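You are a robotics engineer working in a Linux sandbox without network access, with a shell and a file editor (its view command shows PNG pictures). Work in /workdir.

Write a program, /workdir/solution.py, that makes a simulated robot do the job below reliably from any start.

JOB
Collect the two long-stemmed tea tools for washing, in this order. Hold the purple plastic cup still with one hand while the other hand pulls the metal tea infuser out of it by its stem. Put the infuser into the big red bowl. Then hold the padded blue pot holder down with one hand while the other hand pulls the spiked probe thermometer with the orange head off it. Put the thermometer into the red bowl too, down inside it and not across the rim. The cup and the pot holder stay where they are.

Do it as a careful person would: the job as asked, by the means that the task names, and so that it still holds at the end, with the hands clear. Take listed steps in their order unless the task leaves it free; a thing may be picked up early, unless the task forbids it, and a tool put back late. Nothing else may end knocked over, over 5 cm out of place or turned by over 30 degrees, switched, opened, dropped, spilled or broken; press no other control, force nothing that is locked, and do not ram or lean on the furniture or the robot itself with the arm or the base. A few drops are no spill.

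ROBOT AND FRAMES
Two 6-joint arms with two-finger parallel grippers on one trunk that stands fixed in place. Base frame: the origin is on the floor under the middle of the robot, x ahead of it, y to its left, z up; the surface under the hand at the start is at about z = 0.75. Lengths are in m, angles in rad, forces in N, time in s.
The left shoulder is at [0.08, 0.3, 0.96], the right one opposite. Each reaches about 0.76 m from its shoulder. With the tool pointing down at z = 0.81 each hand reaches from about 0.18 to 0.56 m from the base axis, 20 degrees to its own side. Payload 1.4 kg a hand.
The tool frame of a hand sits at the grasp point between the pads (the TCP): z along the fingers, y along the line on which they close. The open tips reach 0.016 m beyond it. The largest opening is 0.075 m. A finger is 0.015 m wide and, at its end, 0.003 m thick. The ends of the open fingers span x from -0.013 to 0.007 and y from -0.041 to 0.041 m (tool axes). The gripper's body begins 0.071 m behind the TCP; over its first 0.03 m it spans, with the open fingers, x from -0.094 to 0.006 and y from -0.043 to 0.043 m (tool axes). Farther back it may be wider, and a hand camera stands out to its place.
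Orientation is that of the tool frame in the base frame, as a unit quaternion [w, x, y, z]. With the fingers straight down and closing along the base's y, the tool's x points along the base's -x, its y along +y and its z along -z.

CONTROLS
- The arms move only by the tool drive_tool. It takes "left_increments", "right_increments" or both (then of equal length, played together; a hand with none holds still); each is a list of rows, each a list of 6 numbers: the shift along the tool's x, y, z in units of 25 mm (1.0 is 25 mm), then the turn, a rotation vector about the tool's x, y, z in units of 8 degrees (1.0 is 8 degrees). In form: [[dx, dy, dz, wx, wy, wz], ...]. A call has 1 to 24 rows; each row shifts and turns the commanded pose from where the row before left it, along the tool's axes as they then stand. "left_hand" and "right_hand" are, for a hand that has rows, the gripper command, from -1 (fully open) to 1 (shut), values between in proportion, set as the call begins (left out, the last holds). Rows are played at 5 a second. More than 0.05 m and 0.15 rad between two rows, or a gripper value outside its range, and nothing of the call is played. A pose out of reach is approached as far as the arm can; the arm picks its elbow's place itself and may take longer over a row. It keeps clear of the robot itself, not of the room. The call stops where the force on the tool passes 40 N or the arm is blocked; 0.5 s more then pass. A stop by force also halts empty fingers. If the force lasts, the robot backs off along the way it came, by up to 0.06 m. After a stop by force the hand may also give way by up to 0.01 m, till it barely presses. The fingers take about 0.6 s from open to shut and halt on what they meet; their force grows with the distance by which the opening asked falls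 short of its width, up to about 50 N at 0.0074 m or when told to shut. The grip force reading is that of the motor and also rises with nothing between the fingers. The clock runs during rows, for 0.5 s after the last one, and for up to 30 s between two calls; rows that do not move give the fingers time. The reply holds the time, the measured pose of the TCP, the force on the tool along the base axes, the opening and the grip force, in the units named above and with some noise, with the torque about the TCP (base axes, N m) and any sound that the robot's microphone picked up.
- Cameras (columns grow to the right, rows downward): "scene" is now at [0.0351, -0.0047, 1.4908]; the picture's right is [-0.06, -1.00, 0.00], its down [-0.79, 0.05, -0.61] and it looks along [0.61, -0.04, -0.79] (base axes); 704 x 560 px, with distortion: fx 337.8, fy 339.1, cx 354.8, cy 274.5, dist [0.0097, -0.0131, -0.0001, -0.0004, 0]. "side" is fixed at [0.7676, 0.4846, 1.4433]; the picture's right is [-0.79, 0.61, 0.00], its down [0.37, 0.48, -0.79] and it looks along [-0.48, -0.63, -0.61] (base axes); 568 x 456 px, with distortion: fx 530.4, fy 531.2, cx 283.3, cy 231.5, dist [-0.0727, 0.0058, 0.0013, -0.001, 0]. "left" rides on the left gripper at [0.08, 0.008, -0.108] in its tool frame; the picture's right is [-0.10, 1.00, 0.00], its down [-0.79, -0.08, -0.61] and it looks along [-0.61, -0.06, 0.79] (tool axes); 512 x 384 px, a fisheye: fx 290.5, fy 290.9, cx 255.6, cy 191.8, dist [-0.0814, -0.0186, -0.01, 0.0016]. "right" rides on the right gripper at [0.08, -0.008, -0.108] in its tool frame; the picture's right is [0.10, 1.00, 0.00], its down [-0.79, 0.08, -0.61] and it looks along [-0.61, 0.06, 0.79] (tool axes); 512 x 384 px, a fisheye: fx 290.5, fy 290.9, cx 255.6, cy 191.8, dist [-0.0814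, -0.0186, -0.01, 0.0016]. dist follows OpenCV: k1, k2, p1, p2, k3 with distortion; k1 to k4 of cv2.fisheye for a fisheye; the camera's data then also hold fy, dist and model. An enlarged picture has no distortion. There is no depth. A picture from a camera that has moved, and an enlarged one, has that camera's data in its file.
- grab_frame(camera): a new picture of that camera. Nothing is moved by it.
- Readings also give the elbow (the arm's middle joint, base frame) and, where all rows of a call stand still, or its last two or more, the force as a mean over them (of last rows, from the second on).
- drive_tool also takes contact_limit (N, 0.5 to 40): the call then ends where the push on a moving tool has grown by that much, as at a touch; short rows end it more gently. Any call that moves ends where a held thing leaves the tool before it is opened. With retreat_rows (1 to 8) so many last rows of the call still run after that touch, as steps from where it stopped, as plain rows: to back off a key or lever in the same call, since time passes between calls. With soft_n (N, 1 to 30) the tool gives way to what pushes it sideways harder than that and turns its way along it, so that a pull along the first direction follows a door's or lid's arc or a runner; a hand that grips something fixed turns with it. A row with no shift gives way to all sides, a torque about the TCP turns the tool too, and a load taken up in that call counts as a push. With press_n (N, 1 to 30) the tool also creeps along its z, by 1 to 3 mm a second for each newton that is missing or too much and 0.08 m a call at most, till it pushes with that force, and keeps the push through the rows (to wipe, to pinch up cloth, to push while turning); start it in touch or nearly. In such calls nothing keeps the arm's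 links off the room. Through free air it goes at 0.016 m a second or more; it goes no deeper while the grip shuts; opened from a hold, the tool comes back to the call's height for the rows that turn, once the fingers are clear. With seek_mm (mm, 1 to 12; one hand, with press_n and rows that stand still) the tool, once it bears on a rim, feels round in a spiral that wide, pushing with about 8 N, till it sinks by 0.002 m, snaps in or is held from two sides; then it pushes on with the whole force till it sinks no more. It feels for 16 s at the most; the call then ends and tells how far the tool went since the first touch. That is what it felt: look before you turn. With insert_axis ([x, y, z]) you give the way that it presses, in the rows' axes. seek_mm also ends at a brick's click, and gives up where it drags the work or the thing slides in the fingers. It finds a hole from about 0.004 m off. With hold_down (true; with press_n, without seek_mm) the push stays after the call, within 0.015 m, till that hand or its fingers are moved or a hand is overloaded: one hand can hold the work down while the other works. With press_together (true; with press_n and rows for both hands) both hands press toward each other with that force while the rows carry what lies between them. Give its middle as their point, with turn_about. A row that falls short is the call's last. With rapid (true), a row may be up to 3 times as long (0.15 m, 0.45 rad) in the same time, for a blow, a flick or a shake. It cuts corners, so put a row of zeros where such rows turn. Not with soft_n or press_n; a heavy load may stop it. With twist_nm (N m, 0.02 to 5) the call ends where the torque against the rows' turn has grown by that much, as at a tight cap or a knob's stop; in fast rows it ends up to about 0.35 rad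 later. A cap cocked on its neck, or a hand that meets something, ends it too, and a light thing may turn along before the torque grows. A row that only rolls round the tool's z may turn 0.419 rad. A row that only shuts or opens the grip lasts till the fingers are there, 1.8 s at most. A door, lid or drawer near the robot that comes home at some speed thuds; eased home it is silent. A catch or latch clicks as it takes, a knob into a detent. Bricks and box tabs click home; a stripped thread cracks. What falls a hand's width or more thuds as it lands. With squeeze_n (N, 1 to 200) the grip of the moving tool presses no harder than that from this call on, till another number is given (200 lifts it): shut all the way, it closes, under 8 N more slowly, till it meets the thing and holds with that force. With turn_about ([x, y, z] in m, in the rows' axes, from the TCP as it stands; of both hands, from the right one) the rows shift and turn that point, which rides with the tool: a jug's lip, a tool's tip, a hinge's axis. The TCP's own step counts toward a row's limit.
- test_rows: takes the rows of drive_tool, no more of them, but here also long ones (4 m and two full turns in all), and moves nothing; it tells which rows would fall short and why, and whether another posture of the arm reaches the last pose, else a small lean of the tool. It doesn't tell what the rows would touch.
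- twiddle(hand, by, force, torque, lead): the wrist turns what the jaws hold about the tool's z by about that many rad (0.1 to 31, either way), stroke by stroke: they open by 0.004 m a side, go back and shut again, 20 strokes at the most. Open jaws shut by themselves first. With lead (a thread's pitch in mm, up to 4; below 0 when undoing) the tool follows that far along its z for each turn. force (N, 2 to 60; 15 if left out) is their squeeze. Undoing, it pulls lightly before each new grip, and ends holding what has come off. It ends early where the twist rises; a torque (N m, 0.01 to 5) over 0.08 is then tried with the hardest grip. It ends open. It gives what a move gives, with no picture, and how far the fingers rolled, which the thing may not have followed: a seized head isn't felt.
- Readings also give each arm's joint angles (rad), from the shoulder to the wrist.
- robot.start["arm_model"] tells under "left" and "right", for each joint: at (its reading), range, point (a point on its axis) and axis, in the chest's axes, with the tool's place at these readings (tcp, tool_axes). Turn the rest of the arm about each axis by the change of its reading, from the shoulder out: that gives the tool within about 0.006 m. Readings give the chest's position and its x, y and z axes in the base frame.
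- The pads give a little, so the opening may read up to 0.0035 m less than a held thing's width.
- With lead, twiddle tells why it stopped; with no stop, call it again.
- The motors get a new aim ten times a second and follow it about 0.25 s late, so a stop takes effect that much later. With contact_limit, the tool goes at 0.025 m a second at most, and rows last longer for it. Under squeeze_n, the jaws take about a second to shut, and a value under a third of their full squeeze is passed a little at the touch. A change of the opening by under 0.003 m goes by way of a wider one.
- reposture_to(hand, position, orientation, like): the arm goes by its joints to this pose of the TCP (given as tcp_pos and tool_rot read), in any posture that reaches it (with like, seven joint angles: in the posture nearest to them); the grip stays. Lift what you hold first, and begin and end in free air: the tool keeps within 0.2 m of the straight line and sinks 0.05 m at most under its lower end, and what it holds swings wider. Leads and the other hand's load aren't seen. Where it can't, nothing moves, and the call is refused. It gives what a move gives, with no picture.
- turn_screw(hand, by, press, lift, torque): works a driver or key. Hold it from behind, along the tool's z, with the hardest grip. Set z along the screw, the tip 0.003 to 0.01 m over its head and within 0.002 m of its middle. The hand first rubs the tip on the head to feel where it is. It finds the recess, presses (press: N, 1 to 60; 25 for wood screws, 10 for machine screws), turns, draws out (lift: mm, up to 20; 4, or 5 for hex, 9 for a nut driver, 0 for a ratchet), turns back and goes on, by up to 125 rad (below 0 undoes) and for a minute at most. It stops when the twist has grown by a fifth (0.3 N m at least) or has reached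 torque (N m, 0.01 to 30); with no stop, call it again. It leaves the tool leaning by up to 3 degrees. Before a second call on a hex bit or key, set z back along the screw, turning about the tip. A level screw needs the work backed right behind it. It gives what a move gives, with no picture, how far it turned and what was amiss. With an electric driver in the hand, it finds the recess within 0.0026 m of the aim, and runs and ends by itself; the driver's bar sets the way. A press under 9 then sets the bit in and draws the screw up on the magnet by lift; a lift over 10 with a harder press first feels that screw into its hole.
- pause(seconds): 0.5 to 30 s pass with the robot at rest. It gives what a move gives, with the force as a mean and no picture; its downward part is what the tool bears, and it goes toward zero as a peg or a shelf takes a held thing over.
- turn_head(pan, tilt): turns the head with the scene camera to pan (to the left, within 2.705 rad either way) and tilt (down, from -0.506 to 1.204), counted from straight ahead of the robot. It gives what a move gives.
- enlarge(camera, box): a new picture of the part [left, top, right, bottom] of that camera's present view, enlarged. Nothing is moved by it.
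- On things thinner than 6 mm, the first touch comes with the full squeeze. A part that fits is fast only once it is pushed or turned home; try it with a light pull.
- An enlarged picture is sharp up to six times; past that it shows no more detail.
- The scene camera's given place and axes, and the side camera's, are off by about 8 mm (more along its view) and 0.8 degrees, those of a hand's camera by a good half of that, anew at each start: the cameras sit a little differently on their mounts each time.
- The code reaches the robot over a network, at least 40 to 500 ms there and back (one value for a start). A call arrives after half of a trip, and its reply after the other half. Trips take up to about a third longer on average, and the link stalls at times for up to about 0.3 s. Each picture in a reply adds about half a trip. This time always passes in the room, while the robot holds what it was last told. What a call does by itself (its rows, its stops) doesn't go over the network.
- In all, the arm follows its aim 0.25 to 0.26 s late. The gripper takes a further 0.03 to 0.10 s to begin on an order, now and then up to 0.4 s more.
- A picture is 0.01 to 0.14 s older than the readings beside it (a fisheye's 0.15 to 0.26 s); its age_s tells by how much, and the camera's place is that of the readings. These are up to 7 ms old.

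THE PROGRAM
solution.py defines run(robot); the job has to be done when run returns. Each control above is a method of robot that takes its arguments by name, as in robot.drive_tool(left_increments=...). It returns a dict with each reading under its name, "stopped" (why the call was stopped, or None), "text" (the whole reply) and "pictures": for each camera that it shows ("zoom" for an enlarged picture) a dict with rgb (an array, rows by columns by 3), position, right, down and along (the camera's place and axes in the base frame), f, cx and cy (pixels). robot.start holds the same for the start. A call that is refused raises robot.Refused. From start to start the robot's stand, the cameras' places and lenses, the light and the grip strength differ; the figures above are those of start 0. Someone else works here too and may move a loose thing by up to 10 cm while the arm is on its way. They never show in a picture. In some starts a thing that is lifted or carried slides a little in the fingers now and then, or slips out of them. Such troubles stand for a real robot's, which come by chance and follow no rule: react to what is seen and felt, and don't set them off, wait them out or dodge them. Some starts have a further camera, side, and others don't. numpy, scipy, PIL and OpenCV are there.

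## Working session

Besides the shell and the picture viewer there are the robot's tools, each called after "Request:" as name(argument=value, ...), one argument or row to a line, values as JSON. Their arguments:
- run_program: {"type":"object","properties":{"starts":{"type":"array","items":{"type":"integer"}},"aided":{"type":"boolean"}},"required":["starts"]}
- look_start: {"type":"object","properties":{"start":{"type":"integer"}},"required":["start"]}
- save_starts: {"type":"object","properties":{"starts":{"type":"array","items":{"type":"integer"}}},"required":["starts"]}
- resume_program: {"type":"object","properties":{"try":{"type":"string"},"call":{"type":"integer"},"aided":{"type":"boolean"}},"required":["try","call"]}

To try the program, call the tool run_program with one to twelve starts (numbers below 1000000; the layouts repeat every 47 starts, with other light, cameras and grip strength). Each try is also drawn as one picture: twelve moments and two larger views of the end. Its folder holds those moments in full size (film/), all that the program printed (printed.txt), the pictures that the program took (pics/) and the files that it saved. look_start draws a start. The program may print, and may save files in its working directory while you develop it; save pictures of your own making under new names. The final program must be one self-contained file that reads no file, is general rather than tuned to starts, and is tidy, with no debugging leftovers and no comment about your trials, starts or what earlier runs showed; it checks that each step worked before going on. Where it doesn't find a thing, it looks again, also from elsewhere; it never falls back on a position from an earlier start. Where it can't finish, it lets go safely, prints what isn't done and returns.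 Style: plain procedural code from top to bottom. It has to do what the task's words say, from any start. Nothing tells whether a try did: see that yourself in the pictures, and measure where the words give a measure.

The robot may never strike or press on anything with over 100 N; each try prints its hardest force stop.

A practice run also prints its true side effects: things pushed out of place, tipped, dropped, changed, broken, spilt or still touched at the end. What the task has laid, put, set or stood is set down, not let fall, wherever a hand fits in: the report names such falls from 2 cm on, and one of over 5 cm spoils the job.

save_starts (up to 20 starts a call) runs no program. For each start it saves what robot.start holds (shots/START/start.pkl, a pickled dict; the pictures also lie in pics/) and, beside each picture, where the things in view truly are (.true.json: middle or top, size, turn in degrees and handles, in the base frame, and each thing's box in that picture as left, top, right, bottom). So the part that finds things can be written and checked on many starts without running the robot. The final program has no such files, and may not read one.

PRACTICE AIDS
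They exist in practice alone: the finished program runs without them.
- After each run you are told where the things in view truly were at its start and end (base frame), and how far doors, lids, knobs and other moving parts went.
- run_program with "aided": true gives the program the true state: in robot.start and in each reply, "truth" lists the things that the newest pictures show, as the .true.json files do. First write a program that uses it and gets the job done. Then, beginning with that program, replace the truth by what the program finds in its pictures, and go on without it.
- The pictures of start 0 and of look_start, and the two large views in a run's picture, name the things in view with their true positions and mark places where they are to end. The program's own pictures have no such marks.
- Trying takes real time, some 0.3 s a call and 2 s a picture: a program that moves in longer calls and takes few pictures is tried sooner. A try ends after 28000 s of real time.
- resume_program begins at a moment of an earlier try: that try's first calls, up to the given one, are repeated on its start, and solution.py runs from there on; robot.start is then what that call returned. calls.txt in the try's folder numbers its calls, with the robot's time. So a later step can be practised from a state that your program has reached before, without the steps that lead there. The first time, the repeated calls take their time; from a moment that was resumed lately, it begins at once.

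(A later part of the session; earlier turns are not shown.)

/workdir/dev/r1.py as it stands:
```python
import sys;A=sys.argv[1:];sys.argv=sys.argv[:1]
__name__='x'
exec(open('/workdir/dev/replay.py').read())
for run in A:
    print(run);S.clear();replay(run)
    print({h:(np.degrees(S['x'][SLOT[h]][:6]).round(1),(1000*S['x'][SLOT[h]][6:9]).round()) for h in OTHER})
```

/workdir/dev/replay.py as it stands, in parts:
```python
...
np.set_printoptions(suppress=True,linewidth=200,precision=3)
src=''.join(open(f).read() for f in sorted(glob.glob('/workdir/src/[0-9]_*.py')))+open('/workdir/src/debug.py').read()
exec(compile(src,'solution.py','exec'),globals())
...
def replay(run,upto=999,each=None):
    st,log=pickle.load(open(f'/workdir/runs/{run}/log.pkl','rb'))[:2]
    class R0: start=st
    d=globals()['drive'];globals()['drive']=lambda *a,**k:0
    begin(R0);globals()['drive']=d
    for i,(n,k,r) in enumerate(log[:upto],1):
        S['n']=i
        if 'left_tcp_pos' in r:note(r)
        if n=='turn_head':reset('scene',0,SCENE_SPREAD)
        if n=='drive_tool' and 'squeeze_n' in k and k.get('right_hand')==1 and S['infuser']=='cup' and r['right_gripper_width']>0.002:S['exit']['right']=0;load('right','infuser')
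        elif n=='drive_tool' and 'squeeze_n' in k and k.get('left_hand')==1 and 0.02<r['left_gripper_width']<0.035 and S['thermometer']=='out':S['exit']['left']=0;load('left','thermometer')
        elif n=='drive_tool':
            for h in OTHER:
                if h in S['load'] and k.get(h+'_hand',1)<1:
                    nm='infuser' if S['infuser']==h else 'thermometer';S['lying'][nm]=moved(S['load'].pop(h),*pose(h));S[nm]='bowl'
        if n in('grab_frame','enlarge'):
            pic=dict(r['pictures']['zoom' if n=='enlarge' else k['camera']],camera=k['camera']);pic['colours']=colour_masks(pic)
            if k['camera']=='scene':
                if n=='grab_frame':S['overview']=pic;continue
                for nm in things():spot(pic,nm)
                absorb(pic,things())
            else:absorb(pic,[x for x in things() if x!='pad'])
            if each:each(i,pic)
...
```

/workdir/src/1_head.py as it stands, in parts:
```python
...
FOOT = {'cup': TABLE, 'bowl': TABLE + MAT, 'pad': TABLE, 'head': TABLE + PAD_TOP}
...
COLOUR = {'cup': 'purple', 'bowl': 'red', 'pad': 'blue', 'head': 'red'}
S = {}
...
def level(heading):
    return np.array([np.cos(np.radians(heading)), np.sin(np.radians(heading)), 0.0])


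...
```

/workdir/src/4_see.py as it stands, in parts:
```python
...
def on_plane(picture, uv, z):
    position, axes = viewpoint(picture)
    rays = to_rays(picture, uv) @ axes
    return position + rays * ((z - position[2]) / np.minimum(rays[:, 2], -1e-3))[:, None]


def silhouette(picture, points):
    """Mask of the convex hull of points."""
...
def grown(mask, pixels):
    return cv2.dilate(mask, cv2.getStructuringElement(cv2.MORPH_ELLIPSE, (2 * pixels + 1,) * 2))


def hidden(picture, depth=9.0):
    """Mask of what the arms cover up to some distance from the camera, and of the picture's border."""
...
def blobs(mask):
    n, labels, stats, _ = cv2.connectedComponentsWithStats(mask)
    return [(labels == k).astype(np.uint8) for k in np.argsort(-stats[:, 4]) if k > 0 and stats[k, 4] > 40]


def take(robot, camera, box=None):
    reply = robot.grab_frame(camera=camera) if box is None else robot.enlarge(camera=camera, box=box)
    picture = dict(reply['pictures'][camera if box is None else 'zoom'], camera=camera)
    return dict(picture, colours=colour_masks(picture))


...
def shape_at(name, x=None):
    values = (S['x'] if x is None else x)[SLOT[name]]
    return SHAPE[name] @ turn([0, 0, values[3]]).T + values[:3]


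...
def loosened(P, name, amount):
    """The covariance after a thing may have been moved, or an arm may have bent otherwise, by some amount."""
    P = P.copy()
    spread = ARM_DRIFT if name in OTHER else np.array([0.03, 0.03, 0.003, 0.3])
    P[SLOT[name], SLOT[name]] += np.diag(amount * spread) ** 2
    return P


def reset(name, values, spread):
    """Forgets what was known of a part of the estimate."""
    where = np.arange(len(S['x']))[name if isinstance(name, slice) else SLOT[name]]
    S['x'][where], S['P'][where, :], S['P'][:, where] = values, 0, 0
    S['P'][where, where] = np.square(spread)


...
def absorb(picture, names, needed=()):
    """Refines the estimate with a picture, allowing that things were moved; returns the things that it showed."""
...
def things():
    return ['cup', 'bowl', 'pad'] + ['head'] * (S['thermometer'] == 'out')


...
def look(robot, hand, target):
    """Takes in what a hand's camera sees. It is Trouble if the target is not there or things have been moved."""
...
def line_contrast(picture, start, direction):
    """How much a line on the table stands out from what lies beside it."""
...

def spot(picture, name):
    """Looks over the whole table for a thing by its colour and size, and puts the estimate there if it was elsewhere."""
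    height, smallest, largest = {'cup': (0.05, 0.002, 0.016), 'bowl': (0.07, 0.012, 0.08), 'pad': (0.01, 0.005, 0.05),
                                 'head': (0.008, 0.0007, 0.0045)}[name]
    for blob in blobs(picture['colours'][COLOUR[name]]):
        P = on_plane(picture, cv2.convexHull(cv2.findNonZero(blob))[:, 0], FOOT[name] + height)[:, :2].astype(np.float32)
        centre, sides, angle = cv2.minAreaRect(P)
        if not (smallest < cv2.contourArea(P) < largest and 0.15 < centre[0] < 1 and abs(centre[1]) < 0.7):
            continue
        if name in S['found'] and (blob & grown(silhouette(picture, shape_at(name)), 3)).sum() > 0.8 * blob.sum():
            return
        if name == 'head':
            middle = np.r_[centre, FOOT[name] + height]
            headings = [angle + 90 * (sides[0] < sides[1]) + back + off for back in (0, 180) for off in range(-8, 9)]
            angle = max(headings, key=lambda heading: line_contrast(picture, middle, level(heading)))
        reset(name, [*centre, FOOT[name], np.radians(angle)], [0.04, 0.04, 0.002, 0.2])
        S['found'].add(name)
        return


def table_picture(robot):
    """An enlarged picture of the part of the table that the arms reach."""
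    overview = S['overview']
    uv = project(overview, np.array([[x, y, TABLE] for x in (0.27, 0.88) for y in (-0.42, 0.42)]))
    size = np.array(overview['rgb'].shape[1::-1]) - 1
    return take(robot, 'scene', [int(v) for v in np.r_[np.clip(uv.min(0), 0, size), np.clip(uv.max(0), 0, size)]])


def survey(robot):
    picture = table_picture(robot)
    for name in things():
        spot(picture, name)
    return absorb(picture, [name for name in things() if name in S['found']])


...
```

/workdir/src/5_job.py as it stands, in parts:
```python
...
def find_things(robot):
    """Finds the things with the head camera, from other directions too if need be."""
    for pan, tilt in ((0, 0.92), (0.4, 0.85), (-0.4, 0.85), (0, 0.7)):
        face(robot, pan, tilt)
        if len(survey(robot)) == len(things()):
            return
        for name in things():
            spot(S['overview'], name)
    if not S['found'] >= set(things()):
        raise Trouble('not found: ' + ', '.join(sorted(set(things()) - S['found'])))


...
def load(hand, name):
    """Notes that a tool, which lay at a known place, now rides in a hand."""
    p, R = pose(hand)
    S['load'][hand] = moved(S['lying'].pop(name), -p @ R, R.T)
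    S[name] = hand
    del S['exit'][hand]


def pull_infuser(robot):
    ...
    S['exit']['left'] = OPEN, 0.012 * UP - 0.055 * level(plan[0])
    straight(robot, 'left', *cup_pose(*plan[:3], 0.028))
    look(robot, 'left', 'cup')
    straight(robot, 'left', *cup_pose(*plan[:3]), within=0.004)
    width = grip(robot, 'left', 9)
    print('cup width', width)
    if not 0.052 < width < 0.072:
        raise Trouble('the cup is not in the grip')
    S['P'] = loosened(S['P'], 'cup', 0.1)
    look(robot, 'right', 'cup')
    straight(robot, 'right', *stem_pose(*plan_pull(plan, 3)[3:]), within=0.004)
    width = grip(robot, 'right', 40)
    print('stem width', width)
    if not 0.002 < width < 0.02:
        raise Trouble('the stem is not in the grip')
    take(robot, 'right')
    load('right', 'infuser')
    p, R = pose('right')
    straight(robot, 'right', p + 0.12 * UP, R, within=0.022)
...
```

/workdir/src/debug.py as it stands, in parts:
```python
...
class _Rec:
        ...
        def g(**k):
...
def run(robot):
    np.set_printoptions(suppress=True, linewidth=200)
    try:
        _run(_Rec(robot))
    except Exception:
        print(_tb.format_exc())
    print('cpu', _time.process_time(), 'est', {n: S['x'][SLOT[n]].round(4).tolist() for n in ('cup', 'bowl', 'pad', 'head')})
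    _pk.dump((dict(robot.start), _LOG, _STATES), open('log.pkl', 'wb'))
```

Request:
run_program(
  starts=[3,4,21,22],
  aided=true,
)

```text
start 3: the program ran to its end; ended at 200 s after 88 calls; force stops 0; side effects: none; picture: runs/014_start3/film.png
truly, at the start (base frame, m): purple plastic cup middle [0.66, 0.1, 0.798], turned -90.0 degrees; tea infuser middle [0.66, 0.1, 0.824], turned -90.0 degrees; popcorn bowl top [0.5, -0.1, 0.76], turned -90.0 degrees; pot holder middle [0.48, 0.119, 0.758], turned -90.0 degrees; probe thermometer middle [0.48, 0.106, 0.77], turned -90.0 degrees; popcorn bowl middle [0.5, -0.1, 0.805], turned -90.0 degrees; cork placemat middle [0.48, -0.2, 0.752], turned -90.0 degrees; cork placemat middle [0.48, 0.4, 0.752], turned -90.0 degrees; slice of bread middle [0.779, 0.336, 0.771]; bread board middle [0.78, 0.395, 0.757], turned -90.0 degrees; slice of bread middle [0.779, 0.454, 0.771]
truly, at the end (base frame, m): purple plastic cup middle [0.657, 0.101, 0.798], turned -91.0 degrees; tea infuser middle [0.507, -0.097, 0.789], turned -44.0 degrees; popcorn bowl top [0.498, -0.103, 0.76], turned -90.0 degrees; pot holder middle [0.48, 0.119, 0.758], turned -90.0 degrees; probe thermometer middle [0.517, -0.114, 0.818], turned -33.0 degrees; popcorn bowl middle [0.498, -0.103, 0.805], turned -90.0 degrees; cork placemat middle [0.48, 0.4, 0.752], turned -90.0 degrees; cork placemat middle [0.48, -0.2, 0.752], turned -90.0 degrees
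0009] [-0.1, 0.1, 1.0]
   lower -0.002 [ 0.0011 -0.0008  0.002 ] [-1.6, -0.4, 0.4]
   lower -0.008 [ 0.0014 -0.0015  0.0056] [-1.9, -0.2, 2.0]
STEP at call 51 bowl out t 112.0
   [52] scene dtcp  {'cup': [0, 0, 0], 'bowl': [0, 0, 0], 'pad': [1, -1, 0], 'head': [0, -1, 0]} [(21, {'cup': 0.4, 'bowl': 0.8, 'pad': 0.2, 'head': 0.5})] 1 
plan_lift [ -0.062   0.06   44.671  64.998 -98.938  72.   ] 0.36
   [56] right dtcp [1.0, -3.0, -2.0] {'bowl': [0, 0, 0], 'pad': [-1, -1, 0], 'head': [0, 0, 0]} [(14, {'bowl': 0.4, 'pad': 0.3, 'head': 0.4})] 1 
   [57] scene dtcp  {'cup': [0, 0, 0], 'bowl': [0, 0, 0], 'pad': [0, 0, 0], 'head': [0, -1, 0]} [(62, {'cup': 0.4, 'bowl': 0.7, 'pad': 0.2, 'head': 0.4})] 5 [(60, {'cup': 0.4, 'bowl': 0.7, 'pad': 0.2, 'head': 0.3})]
   [58-58] straight right [0.415 0.048 0.785] err [ 2.8 -3.6 -1.7] [ 0.  -0.1 -0.6] room 0.030 gap 0.241
press [-0.0042  0.0009 -0.003 ] [-0.003  0.037  0.     0.026  0.05  -0.024  0.011] [-0.6, -1.3, 5.7]
   [62] left dtcp [0.0, -2.0, 0.0] {'cup': [-1, 0, 0], 'bowl': [0, 0, 0], 'head': [0, 0, 0]} [(17, {'cup': 0.4, 'bowl': 0.4, 'head': 0.3})] 1 
   [64] left dtcp [-0.0, 0.0, -1.0] {'cup': [0, 0, 0], 'bowl': [0, 0, 0], 'head': [0, 0, 0]} [(22, {'cup': 0.6, 'bowl': 0.2, 'head': 0.3})] 1 
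   [65-65] straight left [0.482 0.158 0.782] err [-0.5 -0.2 -0.3] [0.1 0.3 0.3] room 0.030 gap 0.031
head width 0.0273
   [67] left dtcp [0.0, -0.0, 0.0] {'head': [0, 0, 0]} [(2, {'head': 0.3})] 1 
   [68-68] straight left [0.483 0.173 0.832] err [-3.7 -0.1 -4. ] [0.7 1.1 0.2] room 0.030 gap 0.059
press after [-0.00412391  0.00082559 -0.00287747] [-0.8, -0.5, 6.6]
STEP at call 72 bowl left t 168.9
lay [-27.273  12.658   0.004   2.075] 0.43
   [74] left dtcp [-3.0, -1.0, -4.0] {'cup': [0, 0, 0], 'bowl': [0, 0, 0]} [(22, {'cup': 1.0, 'bowl': 0.4})] 1 
   [75-75] straight left [ 0.455 -0.072  0.86 ] err [ 1.3 -0.1  1.2] [ 0.1 -0.3  0.3] room 0.030 gap 0.207
   [76] left dtcp [-1.0, -1.0, 0.0] {'cup': [0, 0, 0], 'bowl': [0, 0, 0]} [(19, {'cup': 1.3, 'bowl': 0.4})] 1 
   [77-77] straight left [ 0.457 -0.074  0.834] err [-0.7 -1.8  1. ] [-0.3  0.   0.2] room 0.030 gap 0.211
   lower 0.004 [ 0.0017 -0.0016  0.0028] [-5.2, 3.4, 0.3]
   lower -0.002 [ 0.0032 -0.0027  0.0037] [0.5, -1.6, 2.4]
   lower -0.008 [ 0.0024 -0.0026  0.0096] [-1.9, 2.2, 2.4]
cpu 35.012964173 est {'cup': [0.6598, 0.1032, 0.7499, 0.1166], 'bowl': [0.4999, -0.1007, 0.7536, 0.8068], 'pad': [0.4709, 0.1209, 0.7499, 1.5711], 'head': [0.4818, 0.1658, 0.7621, 4.7116]}

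start 4: the program ran to its end; ended at 205 s after 84 calls; force stops 0; side effects: none; picture: runs/014_start4/film.png
truly, at the start (base frame, m): purple plastic cup middle [0.61, 0.1, 0.798], turned -90.0 degrees; tea infuser middle [0.61, 0.1, 0.824], turned -90.0 degrees; popcorn bowl top [0.45, -0.1, 0.76], turned -90.0 degrees; pot holder middle [0.43, 0.119, 0.758], turned -90.0 degrees; probe thermometer middle [0.43, 0.106, 0.77], turned -90.0 degrees; popcorn bowl middle [0.45, -0.1, 0.805], turned -90.0 degrees; cork placemat middle [0.43, -0.2, 0.752], turned -90.0 degrees; cork placemat middle [0.43, 0.4, 0.752], turned -90.0 degrees; slice of bread middle [0.729, 0.336, 0.771]; bread board middle [0.73, 0.395, 0.757], turned -90.0 degrees; slice of bread middle [0.729, 0.454, 0.771]
truly, at the end (base frame, m): purple plastic cup middle [0.613, 0.1, 0.798], turned -90.0 degrees; tea infuser middle [0.461, -0.088, 0.79], turned -108.0 degrees; popcorn bowl top [0.45, -0.096, 0.76], turned -89.0 degrees; pot holder middle [0.43, 0.118, 0.757], turned -90.0 degrees; probe thermometer middle [0.46, -0.102, 0.825], turned -62.0 degrees; popcorn bowl middle [0.45, -0.096, 0.805], turned -89.0 degrees; cork placemat middle [0.43, 0.4, 0.752], turned -90.0 degrees; cork placemat middle [0.43, -0.2, 0.752], turned -90.0 degrees
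 0.     0.0029] [-3.4, -1.7, 0.7]
   lower -0.002 [-0.0002  0.0014  0.0024] [-0.4, -1.5, 1.0]
   lower -0.008 [-0.0016 -0.0014  0.0052] [-3.6, -2.9, 1.8]
STEP at call 47 bowl out t 112.5
   [48] scene dtcp  {'cup': [2, 0, 0], 'bowl': [1, 1, 0], 'pad': [0, -1, 0], 'head': [0, 0, 0]} [(41, {'cup': 0.7, 'bowl': 0.7, 'pad': 0.2, 'head': 1.0})] 1 
plan_lift [  -0.062   -0.029   10.772   61.68  -140.      78.289] 0.29
   [52] right dtcp [0.0, -2.0, -3.0] {'bowl': [0, 0, 0], 'pad': [-1, -1, 0], 'head': [-1, 0, 0]} [(12, {'bowl': 0.3, 'pad': 0.3, 'head': 0.6})] 1 
   [53] scene dtcp  {'cup': [1, 0, 0], 'bowl': [0, 1, 0], 'pad': [0, 0, 0]} [(42, {'cup': 0.6, 'bowl': 0.6, 'pad': 0.2})] 4 [(42, {'cup': 0.7, 'bowl': 0.6, 'pad': 0.1})]
   [54-54] straight right [0.357 0.084 0.789] err [ 2.   0.1 -0.1] [ 0.1 -0.1 -0.4] room 0.030 gap 0.174
press [-0.0034 -0.0035 -0.0049] [ 0.001  0.036  0.     0.014  0.033 -0.051  0.01 ] [0.5, -0.1, 6.1]
   [58] left dtcp [1.0, -2.0, -1.0] {'cup': [0, 0, 0], 'bowl': [-1, 0, 0], 'head': [0, -1, 0]} [(40, {'cup': 0.5, 'bowl': 0.4, 'head': 0.3})] 1 
   [60] left dtcp [-0.0, 0.0, -1.0] {'cup': [-1, 0, 0], 'bowl': [0, 0, 0], 'head': [0, 0, 0]} [(40, {'cup': 0.4, 'bowl': 0.4, 'head': 0.3})] 4 [(40, {'cup': 0.4, 'bowl': 0.4, 'head': 0.3})]
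   [61-61] straight left [0.431 0.158 0.78 ] err [-0.5 -1.1 -0.5] [-0.2 -0.  -0.2] room 0.030 gap 0.033
head width 0.0273
   [63] left dtcp [1.0, -0.0, -0.0] {'head': [-2, 0, 0]} [(2, {'head': 0.2})] 1 
   [64-64] straight left [0.429 0.173 0.83 ] err [-0.1  1.  -2.5] [ 0.1  0.5 -0.4] room 0.030 gap 0.043
press after [-0.00345087 -0.00385952 -0.0052863 ] [-0.4, -1.4, 5.0]
STEP at call 68 bowl left t 172.8
lay [-60.823  12.      0.011   7.239] 0.55
   [70] left dtcp [-3.0, -2.0, -2.0] {'cup': [0, 0, 0], 'bowl': [0, 0, 0]} [(33, {'cup': 0.8, 'bowl': 0.8})] 3 [(32, {'cup': 0.8, 'bowl': 0.6})]
   [71-71] straight left [ 0.433 -0.047  0.861] err [ 2.6 -0.7  1.4] [-0.2  0.   0.1] room 0.030 gap 0.227
   [72] left dtcp [-0.0, -1.0, -1.0] {'cup': [-1, -1, 0], 'bowl': [1, 1, 0]} [(16, {'cup': 0.6, 'bowl': 0.5})] 1 
   [73-74] straight left [ 0.435 -0.049  0.835] err [ 2.6 -1.6  2.4] [-0.6 -0.5  0.3] room 0.030 gap 0.232
   lower 0.004 [-0.0003 -0.0012  0.0008] [-1.4, 1.8, 0.6]
   lower -0.002 [0.0004 0.0007 0.0061] [-4.4, 4.5, 2.6]
cpu 35.388893096 est {'cup': [0.6121, 0.1013, 0.7505, 0.1404], 'bowl': [0.4509, -0.0987, 0.7536, 0.9083], 'pad': [0.4178, 0.1192, 0.7508, 0.0052], 'head': [0.4288, 0.1654, 0.7607, 4.717]}

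start 21: the program ran to its end; ended at 248 s after 114 calls; force stops 0; side effects: none; picture: runs/014_start21/film.png
truly, at the start (base frame, m): purple plastic cup middle [0.66, 0.15, 0.798], turned -90.0 degrees; tea infuser middle [0.66, 0.15, 0.824], turned -90.0 degrees; popcorn bowl top [0.5, -0.05, 0.76], turned -90.0 degrees; pot holder middle [0.48, 0.169, 0.758], turned -90.0 degrees; probe thermometer middle [0.48, 0.156, 0.77], turned -90.0 degrees; popcorn bowl middle [0.5, -0.05, 0.805], turned -90.0 degrees; cork placemat middle [0.48, -0.15, 0.752], turned -90.0 degrees; cork placemat middle [0.48, 0.45, 0.752], turned -90.0 degrees; slice of bread middle [0.779, 0.386, 0.771]; bread board middle [0.78, 0.445, 0.757], turned -90.0 degrees; slice of bread middle [0.779, 0.504, 0.771]
truly, at the end (base frame, m): purple plastic cup middle [0.663, 0.15, 0.798], turned -92.0 degrees; tea infuser middle [0.512, -0.055, 0.788], turned -91.0 degrees; popcorn bowl top [0.5, -0.049, 0.76], turned -91.0 degrees; pot holder middle [0.479, 0.168, 0.757], turned -90.0 degrees; probe thermometer middle [0.512, -0.073, 0.814], turned -80.0 degrees; popcorn bowl middle [0.5, -0.049, 0.805], turned -91.0 degrees; cork placemat middle [0.48, 0.45, 0.752], turned -90.0 degrees; cork placemat middle [0.48, -0.15, 0.752], turned -90.0 degrees
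[ 0.529 -0.05   0.844] err [-0.4  1.5  1.4] [-0.1 -0.1  0. ] room 0.030 gap 0.339
   lower 0.004 [-0.     -0.0011 -0.002 ] [-1.4, 0.8, 0.9]
   lower -0.002 [ 0.0024  0.0008 -0.002 ] [-0.4, 0.3, 0.3]
   lower -0.008 [ 0.0023 -0.0005  0.0004] [0.4, 0.3, 2.2]
   lower -0.014 [0.0008 0.0005 0.0057] [-6.9, -4.3, 2.4]
STEP at call 78 bowl out t 167.0
   [79] scene dtcp  {'cup': [0, -1, 0], 'bowl': [0, 0, 0], 'pad': [0, 0, 0], 'head': [0, 0, 0]} [(28, {'cup': 0.5, 'bowl': 0.9, 'pad': 0.1, 'head': 0.5})] 1 
plan_lift [  -0.062   -0.014    9.556   58.659 -134.435   79.284] 0.3
   [83] right dtcp [2.0, -2.0, -3.0] {'bowl': [0, 0, 0], 'pad': [0, 0, 0], 'head': [0, 0, 0]} [(12, {'bowl': 0.3, 'pad': 0.2, 'head': 0.5})] 1 
   [84] scene dtcp  {'cup': [0, 0, 0], 'bowl': [0, 0, 0], 'pad': [0, 0, 0]} [(19, {'cup': 0.5, 'bowl': 0.8, 'pad': 0.2})] 1 
   [85-85] straight right [0.408 0.15  0.787] err [2.1 0.2 1.9] [ 0.4 -0.2  0.1] room 0.030 gap 0.109
press [-0.0008 -0.0007 -0.0025] [ 0.002  0.046  0.     0.015  0.049 -0.058  0.009] [1.8, 2.7, 5.8]
   [89] left dtcp [1.0, -1.0, 0.0] {'cup': [-2, 0, 0], 'bowl': [0, 0, 0], 'head': [0, 0, 0]} [(22, {'cup': 0.5, 'bowl': 0.3, 'head': 0.3})] 1 
   [91] left dtcp [-1.0, -1.0, -1.0] {'cup': [0, 0, 0], 'bowl': [0, 0, 0], 'head': [0, 0, 0]} [(50, {'cup': 0.5, 'bowl': 0.5, 'head': 0.2})] 4 [(50, {'cup': 0.5, 'bowl': 0.5, 'head': 0.2})]
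   [92-92] straight left [0.482 0.209 0.782] err [-0.6  0.   0.4] [-0.1  0.  -0. ] room 0.030 gap 0.033
head width 0.0274
   [94] left dtcp [0.0, 0.0, 0.0] {'head': [-1, 0, 0]} [(1, {'head': 0.2})] 1 
   [95-95] straight left [0.481 0.224 0.832] err [-3.4 -0.5 -0.9] [0.1 0.7 0. ] room 0.030 gap 0.044
press after [-0.00073231 -0.00130727 -0.00274976] [0.3, 2.5, 6.2]
STEP at call 99 bowl left t 220.0
lay [-80.709  12.      0.015   8.629] 0.36
   [101] left dtcp [-2.0, -1.0, -4.0] {'bowl': [0, 0, 0]} [(8, {'bowl': 0.5})] 1 
   [102-102] straight left [0.507 0.007 0.863] err [2.6 1.1 1. ] [-0.1 -0.4  0.5] room 0.030 gap 0.299
   [103] left dtcp [-1.0, -2.0, 1.0] {'bowl': [0, 0, 0]} [(9, {'bowl': 0.5})] 1 
   [104-104] straight left [0.508 0.005 0.837] err [ 0.3 -3.2  2. ] [-0.4 -0.3 -0.4] room 0.030 gap 0.304
   lower 0.004 [ 0.0015 -0.0017  0.0015] [0.2, -0.5, 2.4]
   lower -0.002 [ 0.0007 -0.0017  0.0055] [-5.4, 3.8, 2.2]
cpu 48.52768162 est {'cup': [0.665, 0.1536, 0.7499, 0.0719], 'bowl': [0.5031, -0.0478, 0.7535, 0.5281], 'pad': [0.4703, 0.1723, 0.7494, -0.0017], 'head': [0.4809, 0.2168, 0.7626, 4.7193]}

start 22: the program ran to its end; ended at 219 s after 97 calls; force stops 0; side effects: none; picture: runs/014_start22/film.png
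truly, at the start (base frame, m): purple plastic cup middle [0.61, 0.15, 0.798], turned -90.0 degrees; tea infuser middle [0.61, 0.15, 0.824], turned -90.0 degrees; popcorn bowl top [0.45, -0.05, 0.76], turned -90.0 degrees; pot holder middle [0.43, 0.169, 0.758], turned -90.0 degrees; probe thermometer middle [0.43, 0.156, 0.77], turned -90.0 degrees; popcorn bowl middle [0.45, -0.05, 0.805], turned -90.0 degrees; cork placemat middle [0.43, 0.45, 0.752], turned -90.0 degrees; cork placemat middle [0.43, -0.15, 0.752], turned -90.0 degrees; slice of bread middle [0.729, 0.386, 0.771]; bread board middle [0.73, 0.445, 0.757], turned -90.0 degrees; slice of bread middle [0.729, 0.504, 0.771]
truly, at the end (base frame, m): purple plastic cup middle [0.612, 0.15, 0.798], turned -91.0 degrees; tea infuser middle [0.463, -0.049, 0.788], turned -86.0 degrees; popcorn bowl top [0.451, -0.05, 0.76], turned -91.0 degrees; pot holder middle [0.43, 0.169, 0.758], turned -90.0 degrees; probe thermometer middle [0.47, -0.066, 0.814], turned -53.0 degrees; popcorn bowl middle [0.451, -0.05, 0.805], turned -91.0 degrees; cork placemat middle [0.43, 0.45, 0.752], turned -90.0 degrees; cork placemat middle [0.43, -0.15, 0.752], turned -90.0 degrees
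e dtcp  {'cup': [0, 0, 0], 'bowl': [0, 0, 0], 'pad': [1, 0, 0]} [(14, {'cup': 0.6, 'bowl': 0.4, 'pad': 0.2})] 1 
TROUBLE things have been moved
   [60] scene dtcp  {'cup': [0, -1, 0], 'bowl': [0, 0, 0], 'pad': [1, 0, 0], 'head': [7, 12, 0]} [(22, {'cup': 0.4, 'bowl': 0.7, 'pad': 0.3, 'head': 0.2})] 1 
STEP at call 60 bowl out t 133.7
   [61] scene dtcp  {'cup': [0, 0, 0], 'bowl': [0, 0, 0], 'pad': [0, 0, 0], 'head': [0, 0, 0]} [(20, {'cup': 0.5, 'bowl': 0.7, 'pad': 0.3, 'head': 0.1})] 1 
plan_lift [ -0.062   0.062  44.561  65.756 -98.311  72.   ] 0.36
   [65] right dtcp [-0.0, 0.0, -0.0] {'bowl': [0, 0, 0], 'pad': [0, 0, 0], 'head': [0, 0, 0]} [(12, {'bowl': 0.4, 'pad': 0.3, 'head': 0.6})] 1 
   [66] scene dtcp  {'cup': [0, 0, 0], 'bowl': [0, 0, 0], 'pad': [0, 0, 0]} [(19, {'cup': 0.5, 'bowl': 0.4, 'pad': 0.1})] 1 
   [67-67] straight right [0.364 0.097 0.783] err [0.4 1.5 2.3] [-0.1 -0.1  0. ] room 0.030 gap 0.181
press [-0.0003 -0.0008 -0.0003] [-0.001  0.044  0.     0.014  0.059 -0.027  0.011] [-0.4, -0.1, 6.7]
   [71] left dtcp [1.0, -3.0, -1.0] {'cup': [-1, 0, 0], 'bowl': [0, 0, 0], 'head': [0, 0, 0]} [(11, {'cup': 0.5, 'bowl': 0.4, 'head': 0.3})] 1 
   [73] left dtcp [-0.0, -0.0, 0.0] {'cup': [0, 0, 0], 'bowl': [0, 0, 0], 'head': [0, 0, 0]} [(11, {'cup': 0.6, 'bowl': 0.5, 'head': 0.2})] 1 
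   [74-74] straight left [0.433 0.207 0.782] err [-0.1  0.6  1.5] [ 0.1 -0.1  0.1] room 0.030 gap 0.031
head width 0.0273
   [76] left dtcp [0.0, 0.0, 1.0] {'head': [0, 0, 0]} [(1, {'head': 0.2})] 1 
   [77-77] straight left [0.432 0.222 0.832] err [-1.4 -0.8 -3.1] [0.3 0.3 0.3] room 0.030 gap 0.060
press after [ 0.00009604 -0.00095624 -0.00047663] [-1.4, -1.8, 6.7]
STEP at call 81 bowl left t 189.3
lay [-52.231  12.      0.013   6.831] 0.47
   [83] left dtcp [-0.0, 0.0, -3.0] {'cup': [0, 0, 0], 'bowl': [0, 0, 0]} [(13, {'cup': 0.5, 'bowl': 0.4})] 1 
   [84-84] straight left [0.428 0.002 0.865] err [ 2.4 -0.4  0. ] [-0.   0.   0.3] room 0.030 gap 0.281
   [85] left dtcp [-1.0, -1.0, 0.0] {'cup': [0, 0, 0], 'bowl': [0, 0, 0]} [(12, {'cup': 0.5, 'bowl': 0.3})] 1 
   [86-87] straight left [ 0.43  -0.     0.839] err [ 1.5 -0.2 -0.1] [-0.3 -0.3  0.1] room 0.030 gap 0.290
   lower 0.004 [ 0.001  -0.0017  0.0011] [-3.8, 2.8, 1.0]
   lower -0.002 [ 0.0009 -0.002   0.0061] [-4.2, 4.1, 3.4]
cpu 39.064100717 est {'cup': [0.614, 0.1515, 0.7504, 0.3104], 'bowl': [0.4533, -0.0486, 0.7539, 0.6936], 'pad': [0.422, 0.1701, 0.7482, 1.5636], 'head': [0.4322, 0.2149, 0.7622, 4.7201]}
```

```bash
cd /workdir && for r in 3 4 21 22; do echo == $r; grep -nE "TROUBLE|STOPPED|TRUTH|heard|width|plan_pull|Traceback" runs/014_start$r/printed.txt | cut -c1-200; done; echo; sed -n 1,48p runs/014_start21/printed.txt | cut -c1-190
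```

```text
== 3
5:plan_pull [-73.597  24.554   0.061  58.531   1.689] 1.71
7:plan_pull [-73.714  24.606   0.062  58.531   2.061] 1.61
11:plan_pull [-73.714  24.606   0.063  48.597   1.542] 2.23
16:cup width 0.0648
18:plan_pull [-73.714  24.606   0.063  51.543   1.705] 2.11
20:stem width 0.0048
41:head width 0.0273
== 4
5:plan_pull [-79.901  26.431   0.063  77.012   9.   ] 0.41
7:plan_pull [-79.936  26.879   0.064  75.871   9.   ] 0.42
11:plan_pull [-79.936  26.879   0.064  76.122   9.   ] 0.42
16:cup width 0.0649
18:plan_pull [-79.936  26.879   0.064  75.526   9.   ] 0.42
20:stem width 0.0046
41:head width 0.0273
== 21
5:plan_pull [-70.634  24.063   0.062  56.827   1.305] 1.97
7:plan_pull [-70.959  24.495   0.062  57.492   1.437] 1.89
11:plan_pull [-70.959  24.495   0.062  57.742   1.676] 1.84
16:cup width 0.0636
18:TROUBLE the cup is not where it was
23:plan_pull [-70.559  24.441   0.063  56.439   1.872] 1.9
25:plan_pull [-70.782  24.441   0.063  56.439   1.923] 1.87
29:plan_pull [-70.782  24.441   0.063  56.439   1.923] 1.85
34:cup width 0.0641
36:plan_pull [-70.782  24.441   0.063  56.439   1.923] 1.83
38:stem width 0.0048
60:head width 0.0274
== 22
5:plan_pull [-77.307  26.793   0.064  74.113   7.807] 0.56
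7:plan_pull [-77.423  26.793   0.064  73.854   7.807] 0.56
11:plan_pull [-77.423  26.793   0.064  73.854   7.807] 0.56
16:cup width 0.0648
18:plan_pull [-77.423  26.793   0.064  73.257   7.268] 0.56
20:stem width 0.0046
37:TROUBLE things have been moved
49:head width 0.0273

   [5] scene dtcp  {'cup': [-9, -9, 0], 'bowl': [-22, 3, 1], 'pad': [38, -2, 0], 'head': [0, -2, -1]} [(24, {'cup': 0.5, 'bowl': 0.7, 'pad': 0.2, 'head': 0.4})] 1 
STEP at call 5 cup out t 7.4
   [8] right dtcp [0.0, 1.0, -0.0] {'cup': [7, -3, 0], 'bowl': [5, -4, 0], 'head': [5, -3, 1]} [(18, {'cup': 0.7, 'bowl': 0.3, 'head': 0.4})] 1 
   [11] left dtcp [-0.0, 0.0, 5.0] {'cup': [-2, -5, 1], 'bowl': [2, -2, -1]} [(15, {'cup': 0.3, 'bowl': 0.3})] 1 
plan_pull [-70.634  24.063   0.062  56.827   1.305] 1.97
   [13] left dtcp [1.0, 3.0, 1.0] {'cup': [-1, -2, 0], 'bowl': [-1, -1, 0]} [(9, {'cup': 0.4, 'bowl': 0.4})] 1 
plan_pull [-70.959  24.495   0.062  57.492   1.437] 1.89
   [15] left dtcp [-0.0, 0.0, 0.0] {'cup': [0, 0, 0], 'bowl': [0, 0, 0]} [(6, {'cup': 0.3, 'bowl': 0.4})] 1 
   [16-16] straight right [0.659 0.146 0.874] err [0.5 1.1 3.5] [-0.1 -0.2  0.2] room 0.014 gap 0.050
   [17] right dtcp [-0.0, 1.0, -1.0] {'cup': [0, 0, 0]} [(2, {'cup': 0.3})] 1 
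plan_pull [-70.959  24.495   0.062  57.742   1.676] 1.84
   [18-19] straight right [0.659 0.145 0.858] err [-1.3  1.6 -1. ] [-0.1 -0.   0.1] room 0.005 gap 0.043
   [21-21] straight left [0.651 0.191 0.812] err [ 0.3 -1.1  2. ] [-0.5 -0.1 -0.4] room 0.013 gap 0.025
   [22] left dtcp [0.0, 1.0, -1.0] {'cup': [0, -1, 0], 'bowl': [0, -1, 0]} [(16, {'cup': 0.5, 'bowl': 0.3})] 1 
   [23-23] straight left [0.66  0.163 0.812] err [ 0.4  0.8 -2. ] [ 0.1  0.1 -0.1] room 0.010 gap 0.004
cup width 0.0636
   [25] right dtcp [0.0, -0.0, 0.0] {} [] 0 
TROUBLE the cup is not where it was
   [35] scene dtcp  {'cup': [1, 2, 0], 'bowl': [0, 0, 0], 'pad': [0, 0, 0], 'head': [0, 0, 0]} [(22, {'cup': 0.4, 'bowl': 0.8, 'pad': 0.2, 'head': 0.4})] 1 
STEP at call 35 cup out t 75.7
   [38] right dtcp [-1.0, -0.0, 0.0] {'cup': [1, 1, 0], 'bowl': [0, 0, 0], 'head': [0, 0, 0]} [(16, {'cup': 0.6, 'bowl': 0.3, 'head': 0.4})] 1 
   [41] left dtcp [-1.0, -3.0, 1.0] {'cup': [-1, -1, 0], 'bowl': [1, 1, 0]} [(12, {'cup': 0.4, 'bowl': 0.5})] 1 
plan_pull [-70.559  24.441   0.063  56.439   1.872] 1.9
   [43] left dtcp [1.0, 1.0, -1.0] {'cup': [0, 0, 0], 'bowl': [0, 0, 0]} [(6, {'cup': 0.4, 'bowl': 0.3})] 1 
plan_pull [-70.782  24.441   0.063  56.439   1.923] 1.87
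   [45] left dtcp [0.0, 0.0, -0.0] {'cup': [0, 0, 0], 'bowl': [0, 0, 0]} [(6, {'cup': 0.4, 'bowl': 0.3})] 1 
   [46-46] straight right [0.66  0.146 0.874] err [-0.4 -0.1 -2.2] [ 0.1 -0.1  0.1] room 0.013 gap 0.049
   [47] right dtcp [-2.0, -0.0, -1.0] {'cup': [0, 0, 0]} [(4, {'cup': 0.5})] 1 
plan_pull [-70.782  24.441   0.063  56.439   1.923] 1.85
   [48-48] straight right [0.66  0.146 0.858] err [-0.1 -0.1 -0.8] [ 0.2  0.1 -0.1] room 0.005 gap 0.045
   [50-50] straight left [0.652 0.191 0.813] err [ 0.9 -1.6  1.7] [-0.5 -0.1 -0.3] room 0.013 gap 0.026
   [51] left dtcp [0.0, 2.0, -0.0] {'cup': [0, 0, 0], 'bowl': [0, 0, 0]} [(18, {'cup': 0.5, 'bowl': 0.5})] 1 
   [52-52] straight left [0.661 0.164 0.812] err [-0.6  1.5 -1.1] [-0.1  0.2 -0. ] room 0.011 gap 0.007
cup width 0.0641
   [54] right dtcp [0.0, 0.0, 0.0] {} [] 0 
plan_pull [-70.782  24.441   0.063  56.439   1.923] 1.83
   [55-55] straight right [0.66  0.146 0.858] err [ 0.5 -0.8 -0.6] [ 0.1 -0.1 -0.1] room 0.005 gap 0.005
stem width 0.0048
   [58-58] straight right [0.66  0.145 0.978] err [ 1.2 -0.8 -9.8] [-0.8  1.2 -0. ] room 0.022 gap 0.013
STEP at call 62 right out t 138.2
lay [ 2.674 25.114  0.     5.131] 0.17
   [64] right dtcp [1.0, 3.0, -0.0] {'cup': [2, 2, 0], 'bowl': [-1, -1, 0], 'head': [1, 0, 0]} [(40, {'cup': 0.6, 'bowl': 0.3, 'head': 0.7})] 1 
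   [65-65] straight right [ 0.526 -0.05   0.87 ] err [-0.3 -0.6 -0.9] [-0.1  0.1 -0.4] room 0.030 gap 0.338
   [66] right dtcp [-0.0, -1.0, 0.0] {'cup': [0, 1, 0], 'bowl': [0, 0, 0]} [(11, {'cup': 0.6, 'bowl': 0.3})] 1 
   [67-67] straight right [ 0.529 -0.05   0.844] err [-0.4  1.5  1.4] [-0.1 -0.1  0. ] room 0.030 gap 0.339
   lower 0.004 [-0.     -0.0011 -0.002 ] [-1.4, 0.8, 0.9]
   lower -0.002 [ 0.0024  0.0008 -0.002 ] [-0.4, 0.3, 0.3]
   lower -0.008 [ 0.0023 -0.0005  0.0004] [0.4, 0.3, 2.2]
```

View /workdir/runs/014_start4/film.png

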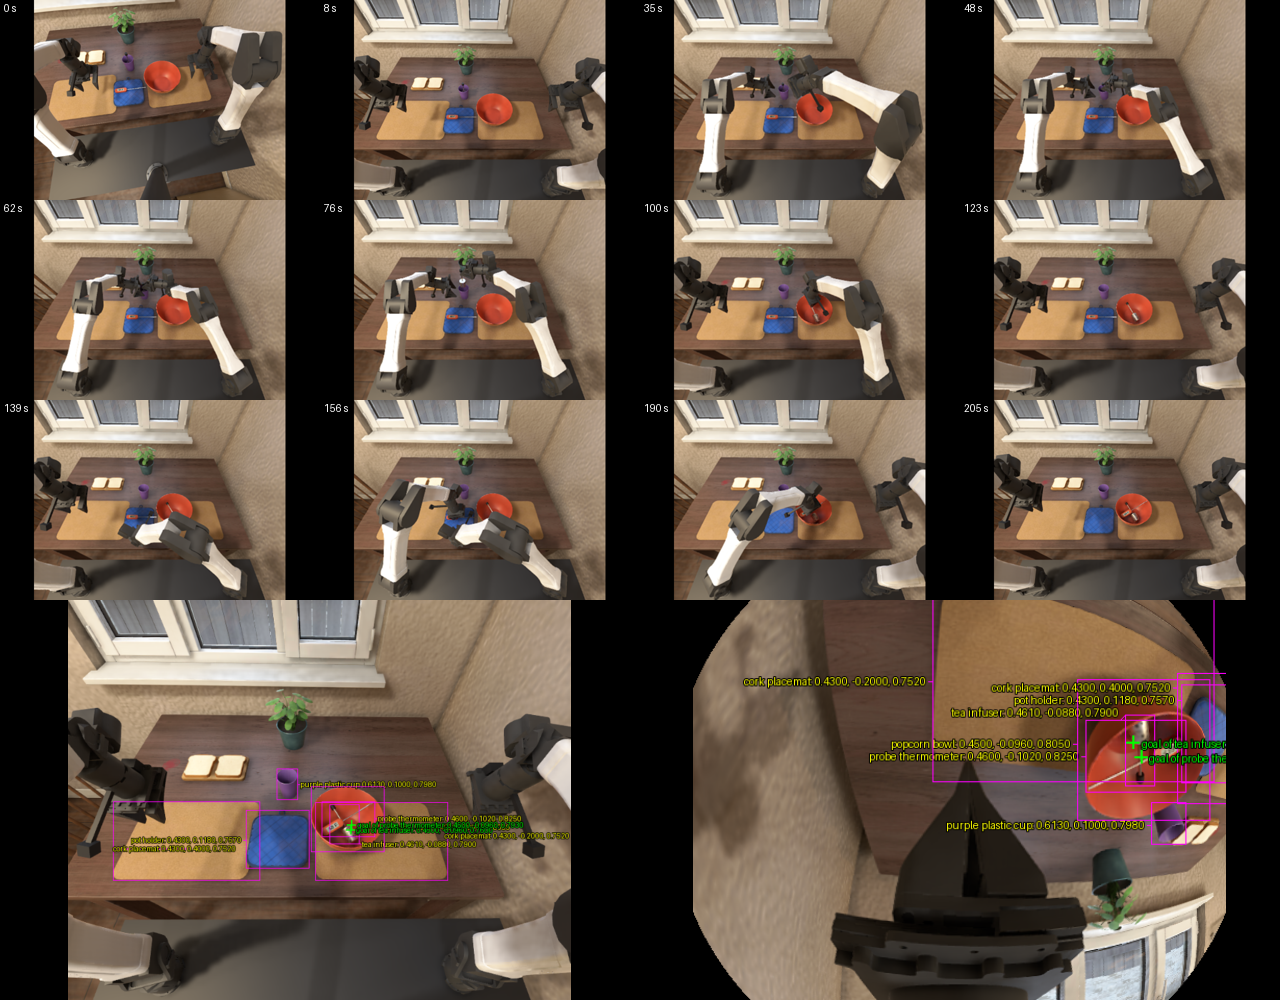

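```bash
cd /workdir && cat > dev/ends.py <<'EOF'
"""last table picture of tries, cut round the bowl"""
import pickle,sys,numpy as np,cv2
from PIL import Image
ims=[]
for run in sys.argv[1:]:
    st,log=pickle.load(open(f'/workdir/runs/{run}/log.pkl','rb'))[:2]
    p=[r['pictures']['zoom'] for n,k,r in log if n=='enlarge'][-1];im=p['rgb'];g=np.log(im.astype(float)+6);m=((g[...,0]-g[...,1])>0.65).astype(np.uint8)
    n,l,s,c=cv2.connectedComponentsWithStats(m);k=1+s[1:,4].argmax();x,y,w,h=s[k,:4];r=int(max(w,h)*0.62);cx,cy=x+w//2,y+h//2
    o=cv2.resize(cv2.copyMakeBorder(im,r,r,r,r,0)[cy:cy+2*r,cx:cx+2*r],(380,380),interpolation=cv2.INTER_CUBIC);o=(255*(o/255.)**0.7).astype(np.uint8)
    cv2.putText(o,run,(3,14),0,0.5,(255,255,0),1);ims.append(o)
ims+=[ims[0]*0]*(-len(ims)%4)
Image.fromarray(np.vstack([np.hstack(ims[i:i+4]) for i in range(0,len(ims),4)])).save('/workdir/dev/m.png')
EOF
python3 dev/ends.py 014_start3 014_start4 014_start21 014_start22; sed -n 30,40p runs/014_start22/printed.txt | cut -c1-220; python3 - <<'EOF'
import pickle
st,log=pickle.load(open('/workdir/runs/014_start4/log.pkl','rb'))[:2]
for t in log[-1][2]['truth']:
    if t['name'] in('probe thermometer','tea infuser'):print(t)
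EOF
```

```text
   lower -0.008 [-0.0005  0.0008  0.0035] [-1.3, -1.5, 2.2]
   lower -0.014 [-0.0007 -0.0014  0.0086] [-3.0, -1.2, 4.2]
STEP at call 49 bowl out t 107.6
   [50] scene dtcp  {'cup': [0, 0, 0], 'bowl': [0, 1, 0], 'pad': [0, 0, 0], 'head': [0, 0, 0]} [(21, {'cup': 0.5, 'bowl': 0.7, 'pad': 0.3, 'head': 0.2})] 1 
plan_lift [ -0.062   0.06   44.879  64.789 -99.833  72.   ] 0.36
   [54] right dtcp [0.0, -4.0, -1.0] {'bowl': [-1, 0, 0], 'pad': [-1, 0, 0], 'head': [0, 0, 0]} [(13, {'bowl': 0.4, 'pad': 0.3, 'head': 0.3})] 1 
   [55] scene dtcp  {'cup': [0, 0, 0], 'bowl': [0, 0, 0], 'pad': [1, 0, 0]} [(14, {'cup': 0.6, 'bowl': 0.4, 'pad': 0.2})] 1 
TROUBLE things have been moved
   [60] scene dtcp  {'cup': [0, -1, 0], 'bowl': [0, 0, 0], 'pad': [1, 0, 0], 'head': [7, 12, 0]} [(22, {'cup': 0.4, 'bowl': 0.7, 'pad': 0.3, 'head': 0.2})] 1 
STEP at call 60 bowl out t 133.7
   [61] scene dtcp  {'cup': [0, 0, 0], 'bowl': [0, 0, 0], 'pad': [0, 0, 0], 'head': [0, 0, 0]} [(20, {'cup': 0.5, 'bowl': 0.7, 'pad': 0.3, 'head': 0.1})] 1 
{'name': 'tea infuser', 'centre': [0.461, -0.088, 0.79], 'size': [0.04, 0.039, 0.14], 'yaw': -108.0, 'tilt': 80, 'foot_top_z': [0.755, 0.825]}
{'name': 'probe thermometer', 'centre': [0.46, -0.102, 0.825], 'size': [0.192, 0.028, 0.016], 'yaw': -62.0, 'tilt': 26, 'foot_top_z': [0.788, 0.861]}
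```

View /workdir/dev/m.png

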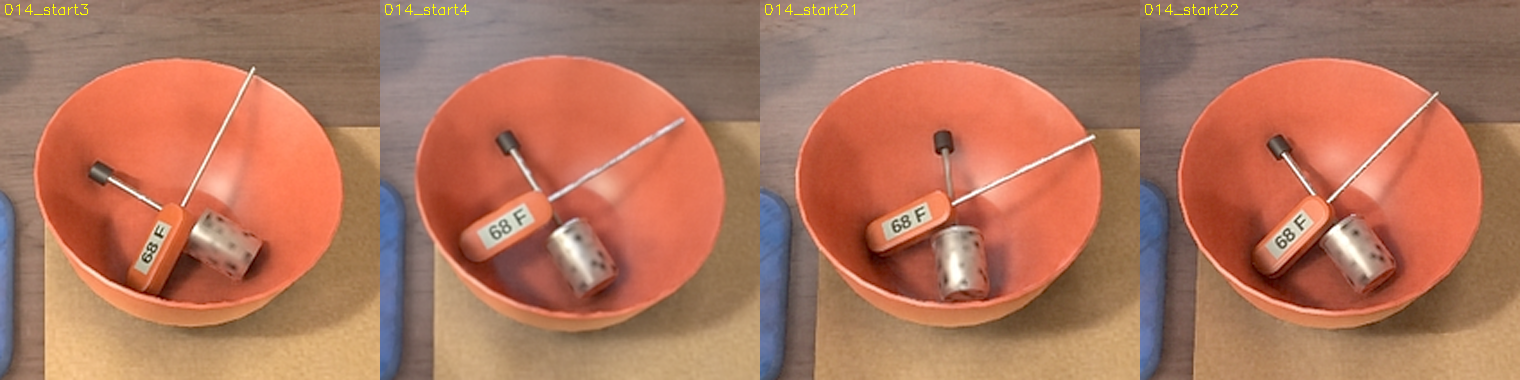

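```bash
cd /workdir && python3 - <<'EOF'
p='src/4_see.py';s=open(p).read()
a=s.index("def spot(picture, name):");b=s.index("def table_picture(robot):")
s=s[:a]+'''def spot(picture, name):
    """Looks over the whole table for a thing by its colour and size, and puts the estimate there."""
    height, smallest, largest = {'cup': (0.05, 0.002, 0.016), 'bowl': (0.07, 0.012, 0.08), 'pad': (0.01, 0.005, 0.05),
                                 'head': (0.008, 0.0007, 0.0045)}[name]
    taken = hidden(picture)
    if name == 'head' and 'bowl' in S['found']:
        taken |= silhouette(picture, shape_at('bowl'))
    for blob in blobs(picture['colours'][COLOUR[name]]):
        P = on_plane(picture, cv2.convexHull(cv2.findNonZero(blob))[:, 0], FOOT[name] + height)[:, :2].astype(np.float32)
        centre, sides, angle = cv2.minAreaRect(P)
        if (not (smallest < cv2.contourArea(P) < largest and 0.15 < centre[0] < 1 and abs(centre[1]) < 0.7)
                or (grown(blob, 3) & taken).sum() > 0.1 * blob.sum()):
            continue
        if name == 'head':
            middle = np.r_[centre, FOOT[name] + height]
            headings = [angle + 90 * (sides[0] < sides[1]) + back + off for back in (0, 180) for off in range(-8, 9)]
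            angle = max(headings, key=lambda heading: line_contrast(picture, middle, level(heading)))
        reset(name, [*centre, FOOT[name], np.radians(angle)], [0.04, 0.04, 0.002, 0.2])
        S['found'].add(name)
        return True
    return False


'''+s[b:]
s=s.replace('''    picture = table_picture(robot)
    for name in things():
        spot(picture, name)
    return absorb(picture, [name for name in things() if name in S['found']])
''','''    """Takes in what the head camera sees of the table; returns the things that it showed."""
    picture = table_picture(robot)
    seen = absorb(picture, [name for name in things() if name in S['found']])
    if [name for name in things() if name not in seen and spot(picture, name)]:
        seen = absorb(picture, [name for name in things() if name in S['found']])
    return seen
''')
open(p,'w').write(s)
p='src/5_job.py';s=open(p).read()
s=s.replace('''    S['P'] = loosened(S['P'], 'cup', 0.1)
    look(robot, 'right', 'cup')
''','''    S['P'] = loosened(S['P'], 'cup', 0.1)
    absorb(take(robot, 'right'), ['cup'])
''')
s=s.replace('''        if len(survey(robot)) == len(things()):
            return
        for name in things():
            spot(S['overview'], name)
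''','''        missing = set(things()) - set(survey(robot))
        if not missing:
            return
        for name in missing:
            spot(S['overview'], name)
''')
open(p,'w').write(s)
p='dev/replay.py';s=open(p).read()
s=s.replace('''                for nm in things():spot(pic,nm)
                absorb(pic,things())''','''                globals()['table_picture']=lambda r:pic;survey(None)''')
open(p,'w').write(s)
p='src/debug.py';s=open(p).read()
s=s.replace("    _pk.dump(","    print(' ' * 1500)\n    _pk.dump(")
open(p,'w').write(s)
EOF
./build.sh; python3 dev/r1.py 014_start22 | grep scene | cut -c1-220; python3 dev/replay.py 014_start21 25 >/dev/null; cat > dev/sum.sh <<'EOF'
#!/bin/sh
# short summary of a batch
for d in /workdir/runs/$1_*; do echo "== $(basename $d)"; grep -hE "TROUBLE|STOPPED|TRUTH|heard|Traceback|Error|not done" $d/printed.txt | cut -c1-170 | head -${2:-12}; done
EOF
chmod +x dev/sum.sh
```

```text
   [5] scene dtcp  {} [] 0 
   [5] scene dtcp  {'cup': [8, -5, 0], 'bowl': [-9, 2, 0], 'pad': [48, 1, 0], 'head': [10, 1, 0]} [(22, {'cup': 0.4, 'bowl': 0.7, 'pad': 0.4, 'head': 0.3})] 1 
   [50] scene dtcp  {'cup': [1, 0, 0], 'bowl': [0, 1, 0], 'pad': [0, 0, 0], 'head': [0, 0, 0]} [(21, {'cup': 0.5, 'bowl': 0.6, 'pad': 0.3, 'head': 0.2})] 1 
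   [55] scene dtcp  {'cup': [0, 0, 0], 'bowl': [0, 0, 0], 'pad': [0, 0, 0]} [(10, {'cup': 0.6, 'bowl': 0.3, 'pad': 0.2})] 1 
   [60] scene dtcp  {'cup': [0, 0, 0], 'bowl': [0, 0, 0], 'pad': [1, 0, 0], 'head': [0, 0, 0]} [(23, {'cup': 0.4, 'bowl': 0.7, 'pad': 0.3, 'head': 0.3})] 1 
   [61] scene dtcp  {'cup': [0, 0, 0], 'bowl': [0, 0, 0], 'pad': [0, 0, 0], 'head': [0, 0, 0]} [(21, {'cup': 0.5, 'bowl': 0.7, 'pad': 0.3, 'head': 0.2})] 1 
   [66] scene dtcp  {'cup': [0, 0, 0], 'bowl': [0, 0, 0], 'pad': [0, 0, 0]} [(19, {'cup': 0.5, 'bowl': 0.4, 'pad': 0.1})] 1 
   [97] scene dtcp  {'cup': [1, 0, 0], 'bowl': [0, 0, 0], 'pad': [0, 0, 0]} [(16, {'cup': 0.5, 'bowl': 0.8, 'pad': 0.3})] 1 
```

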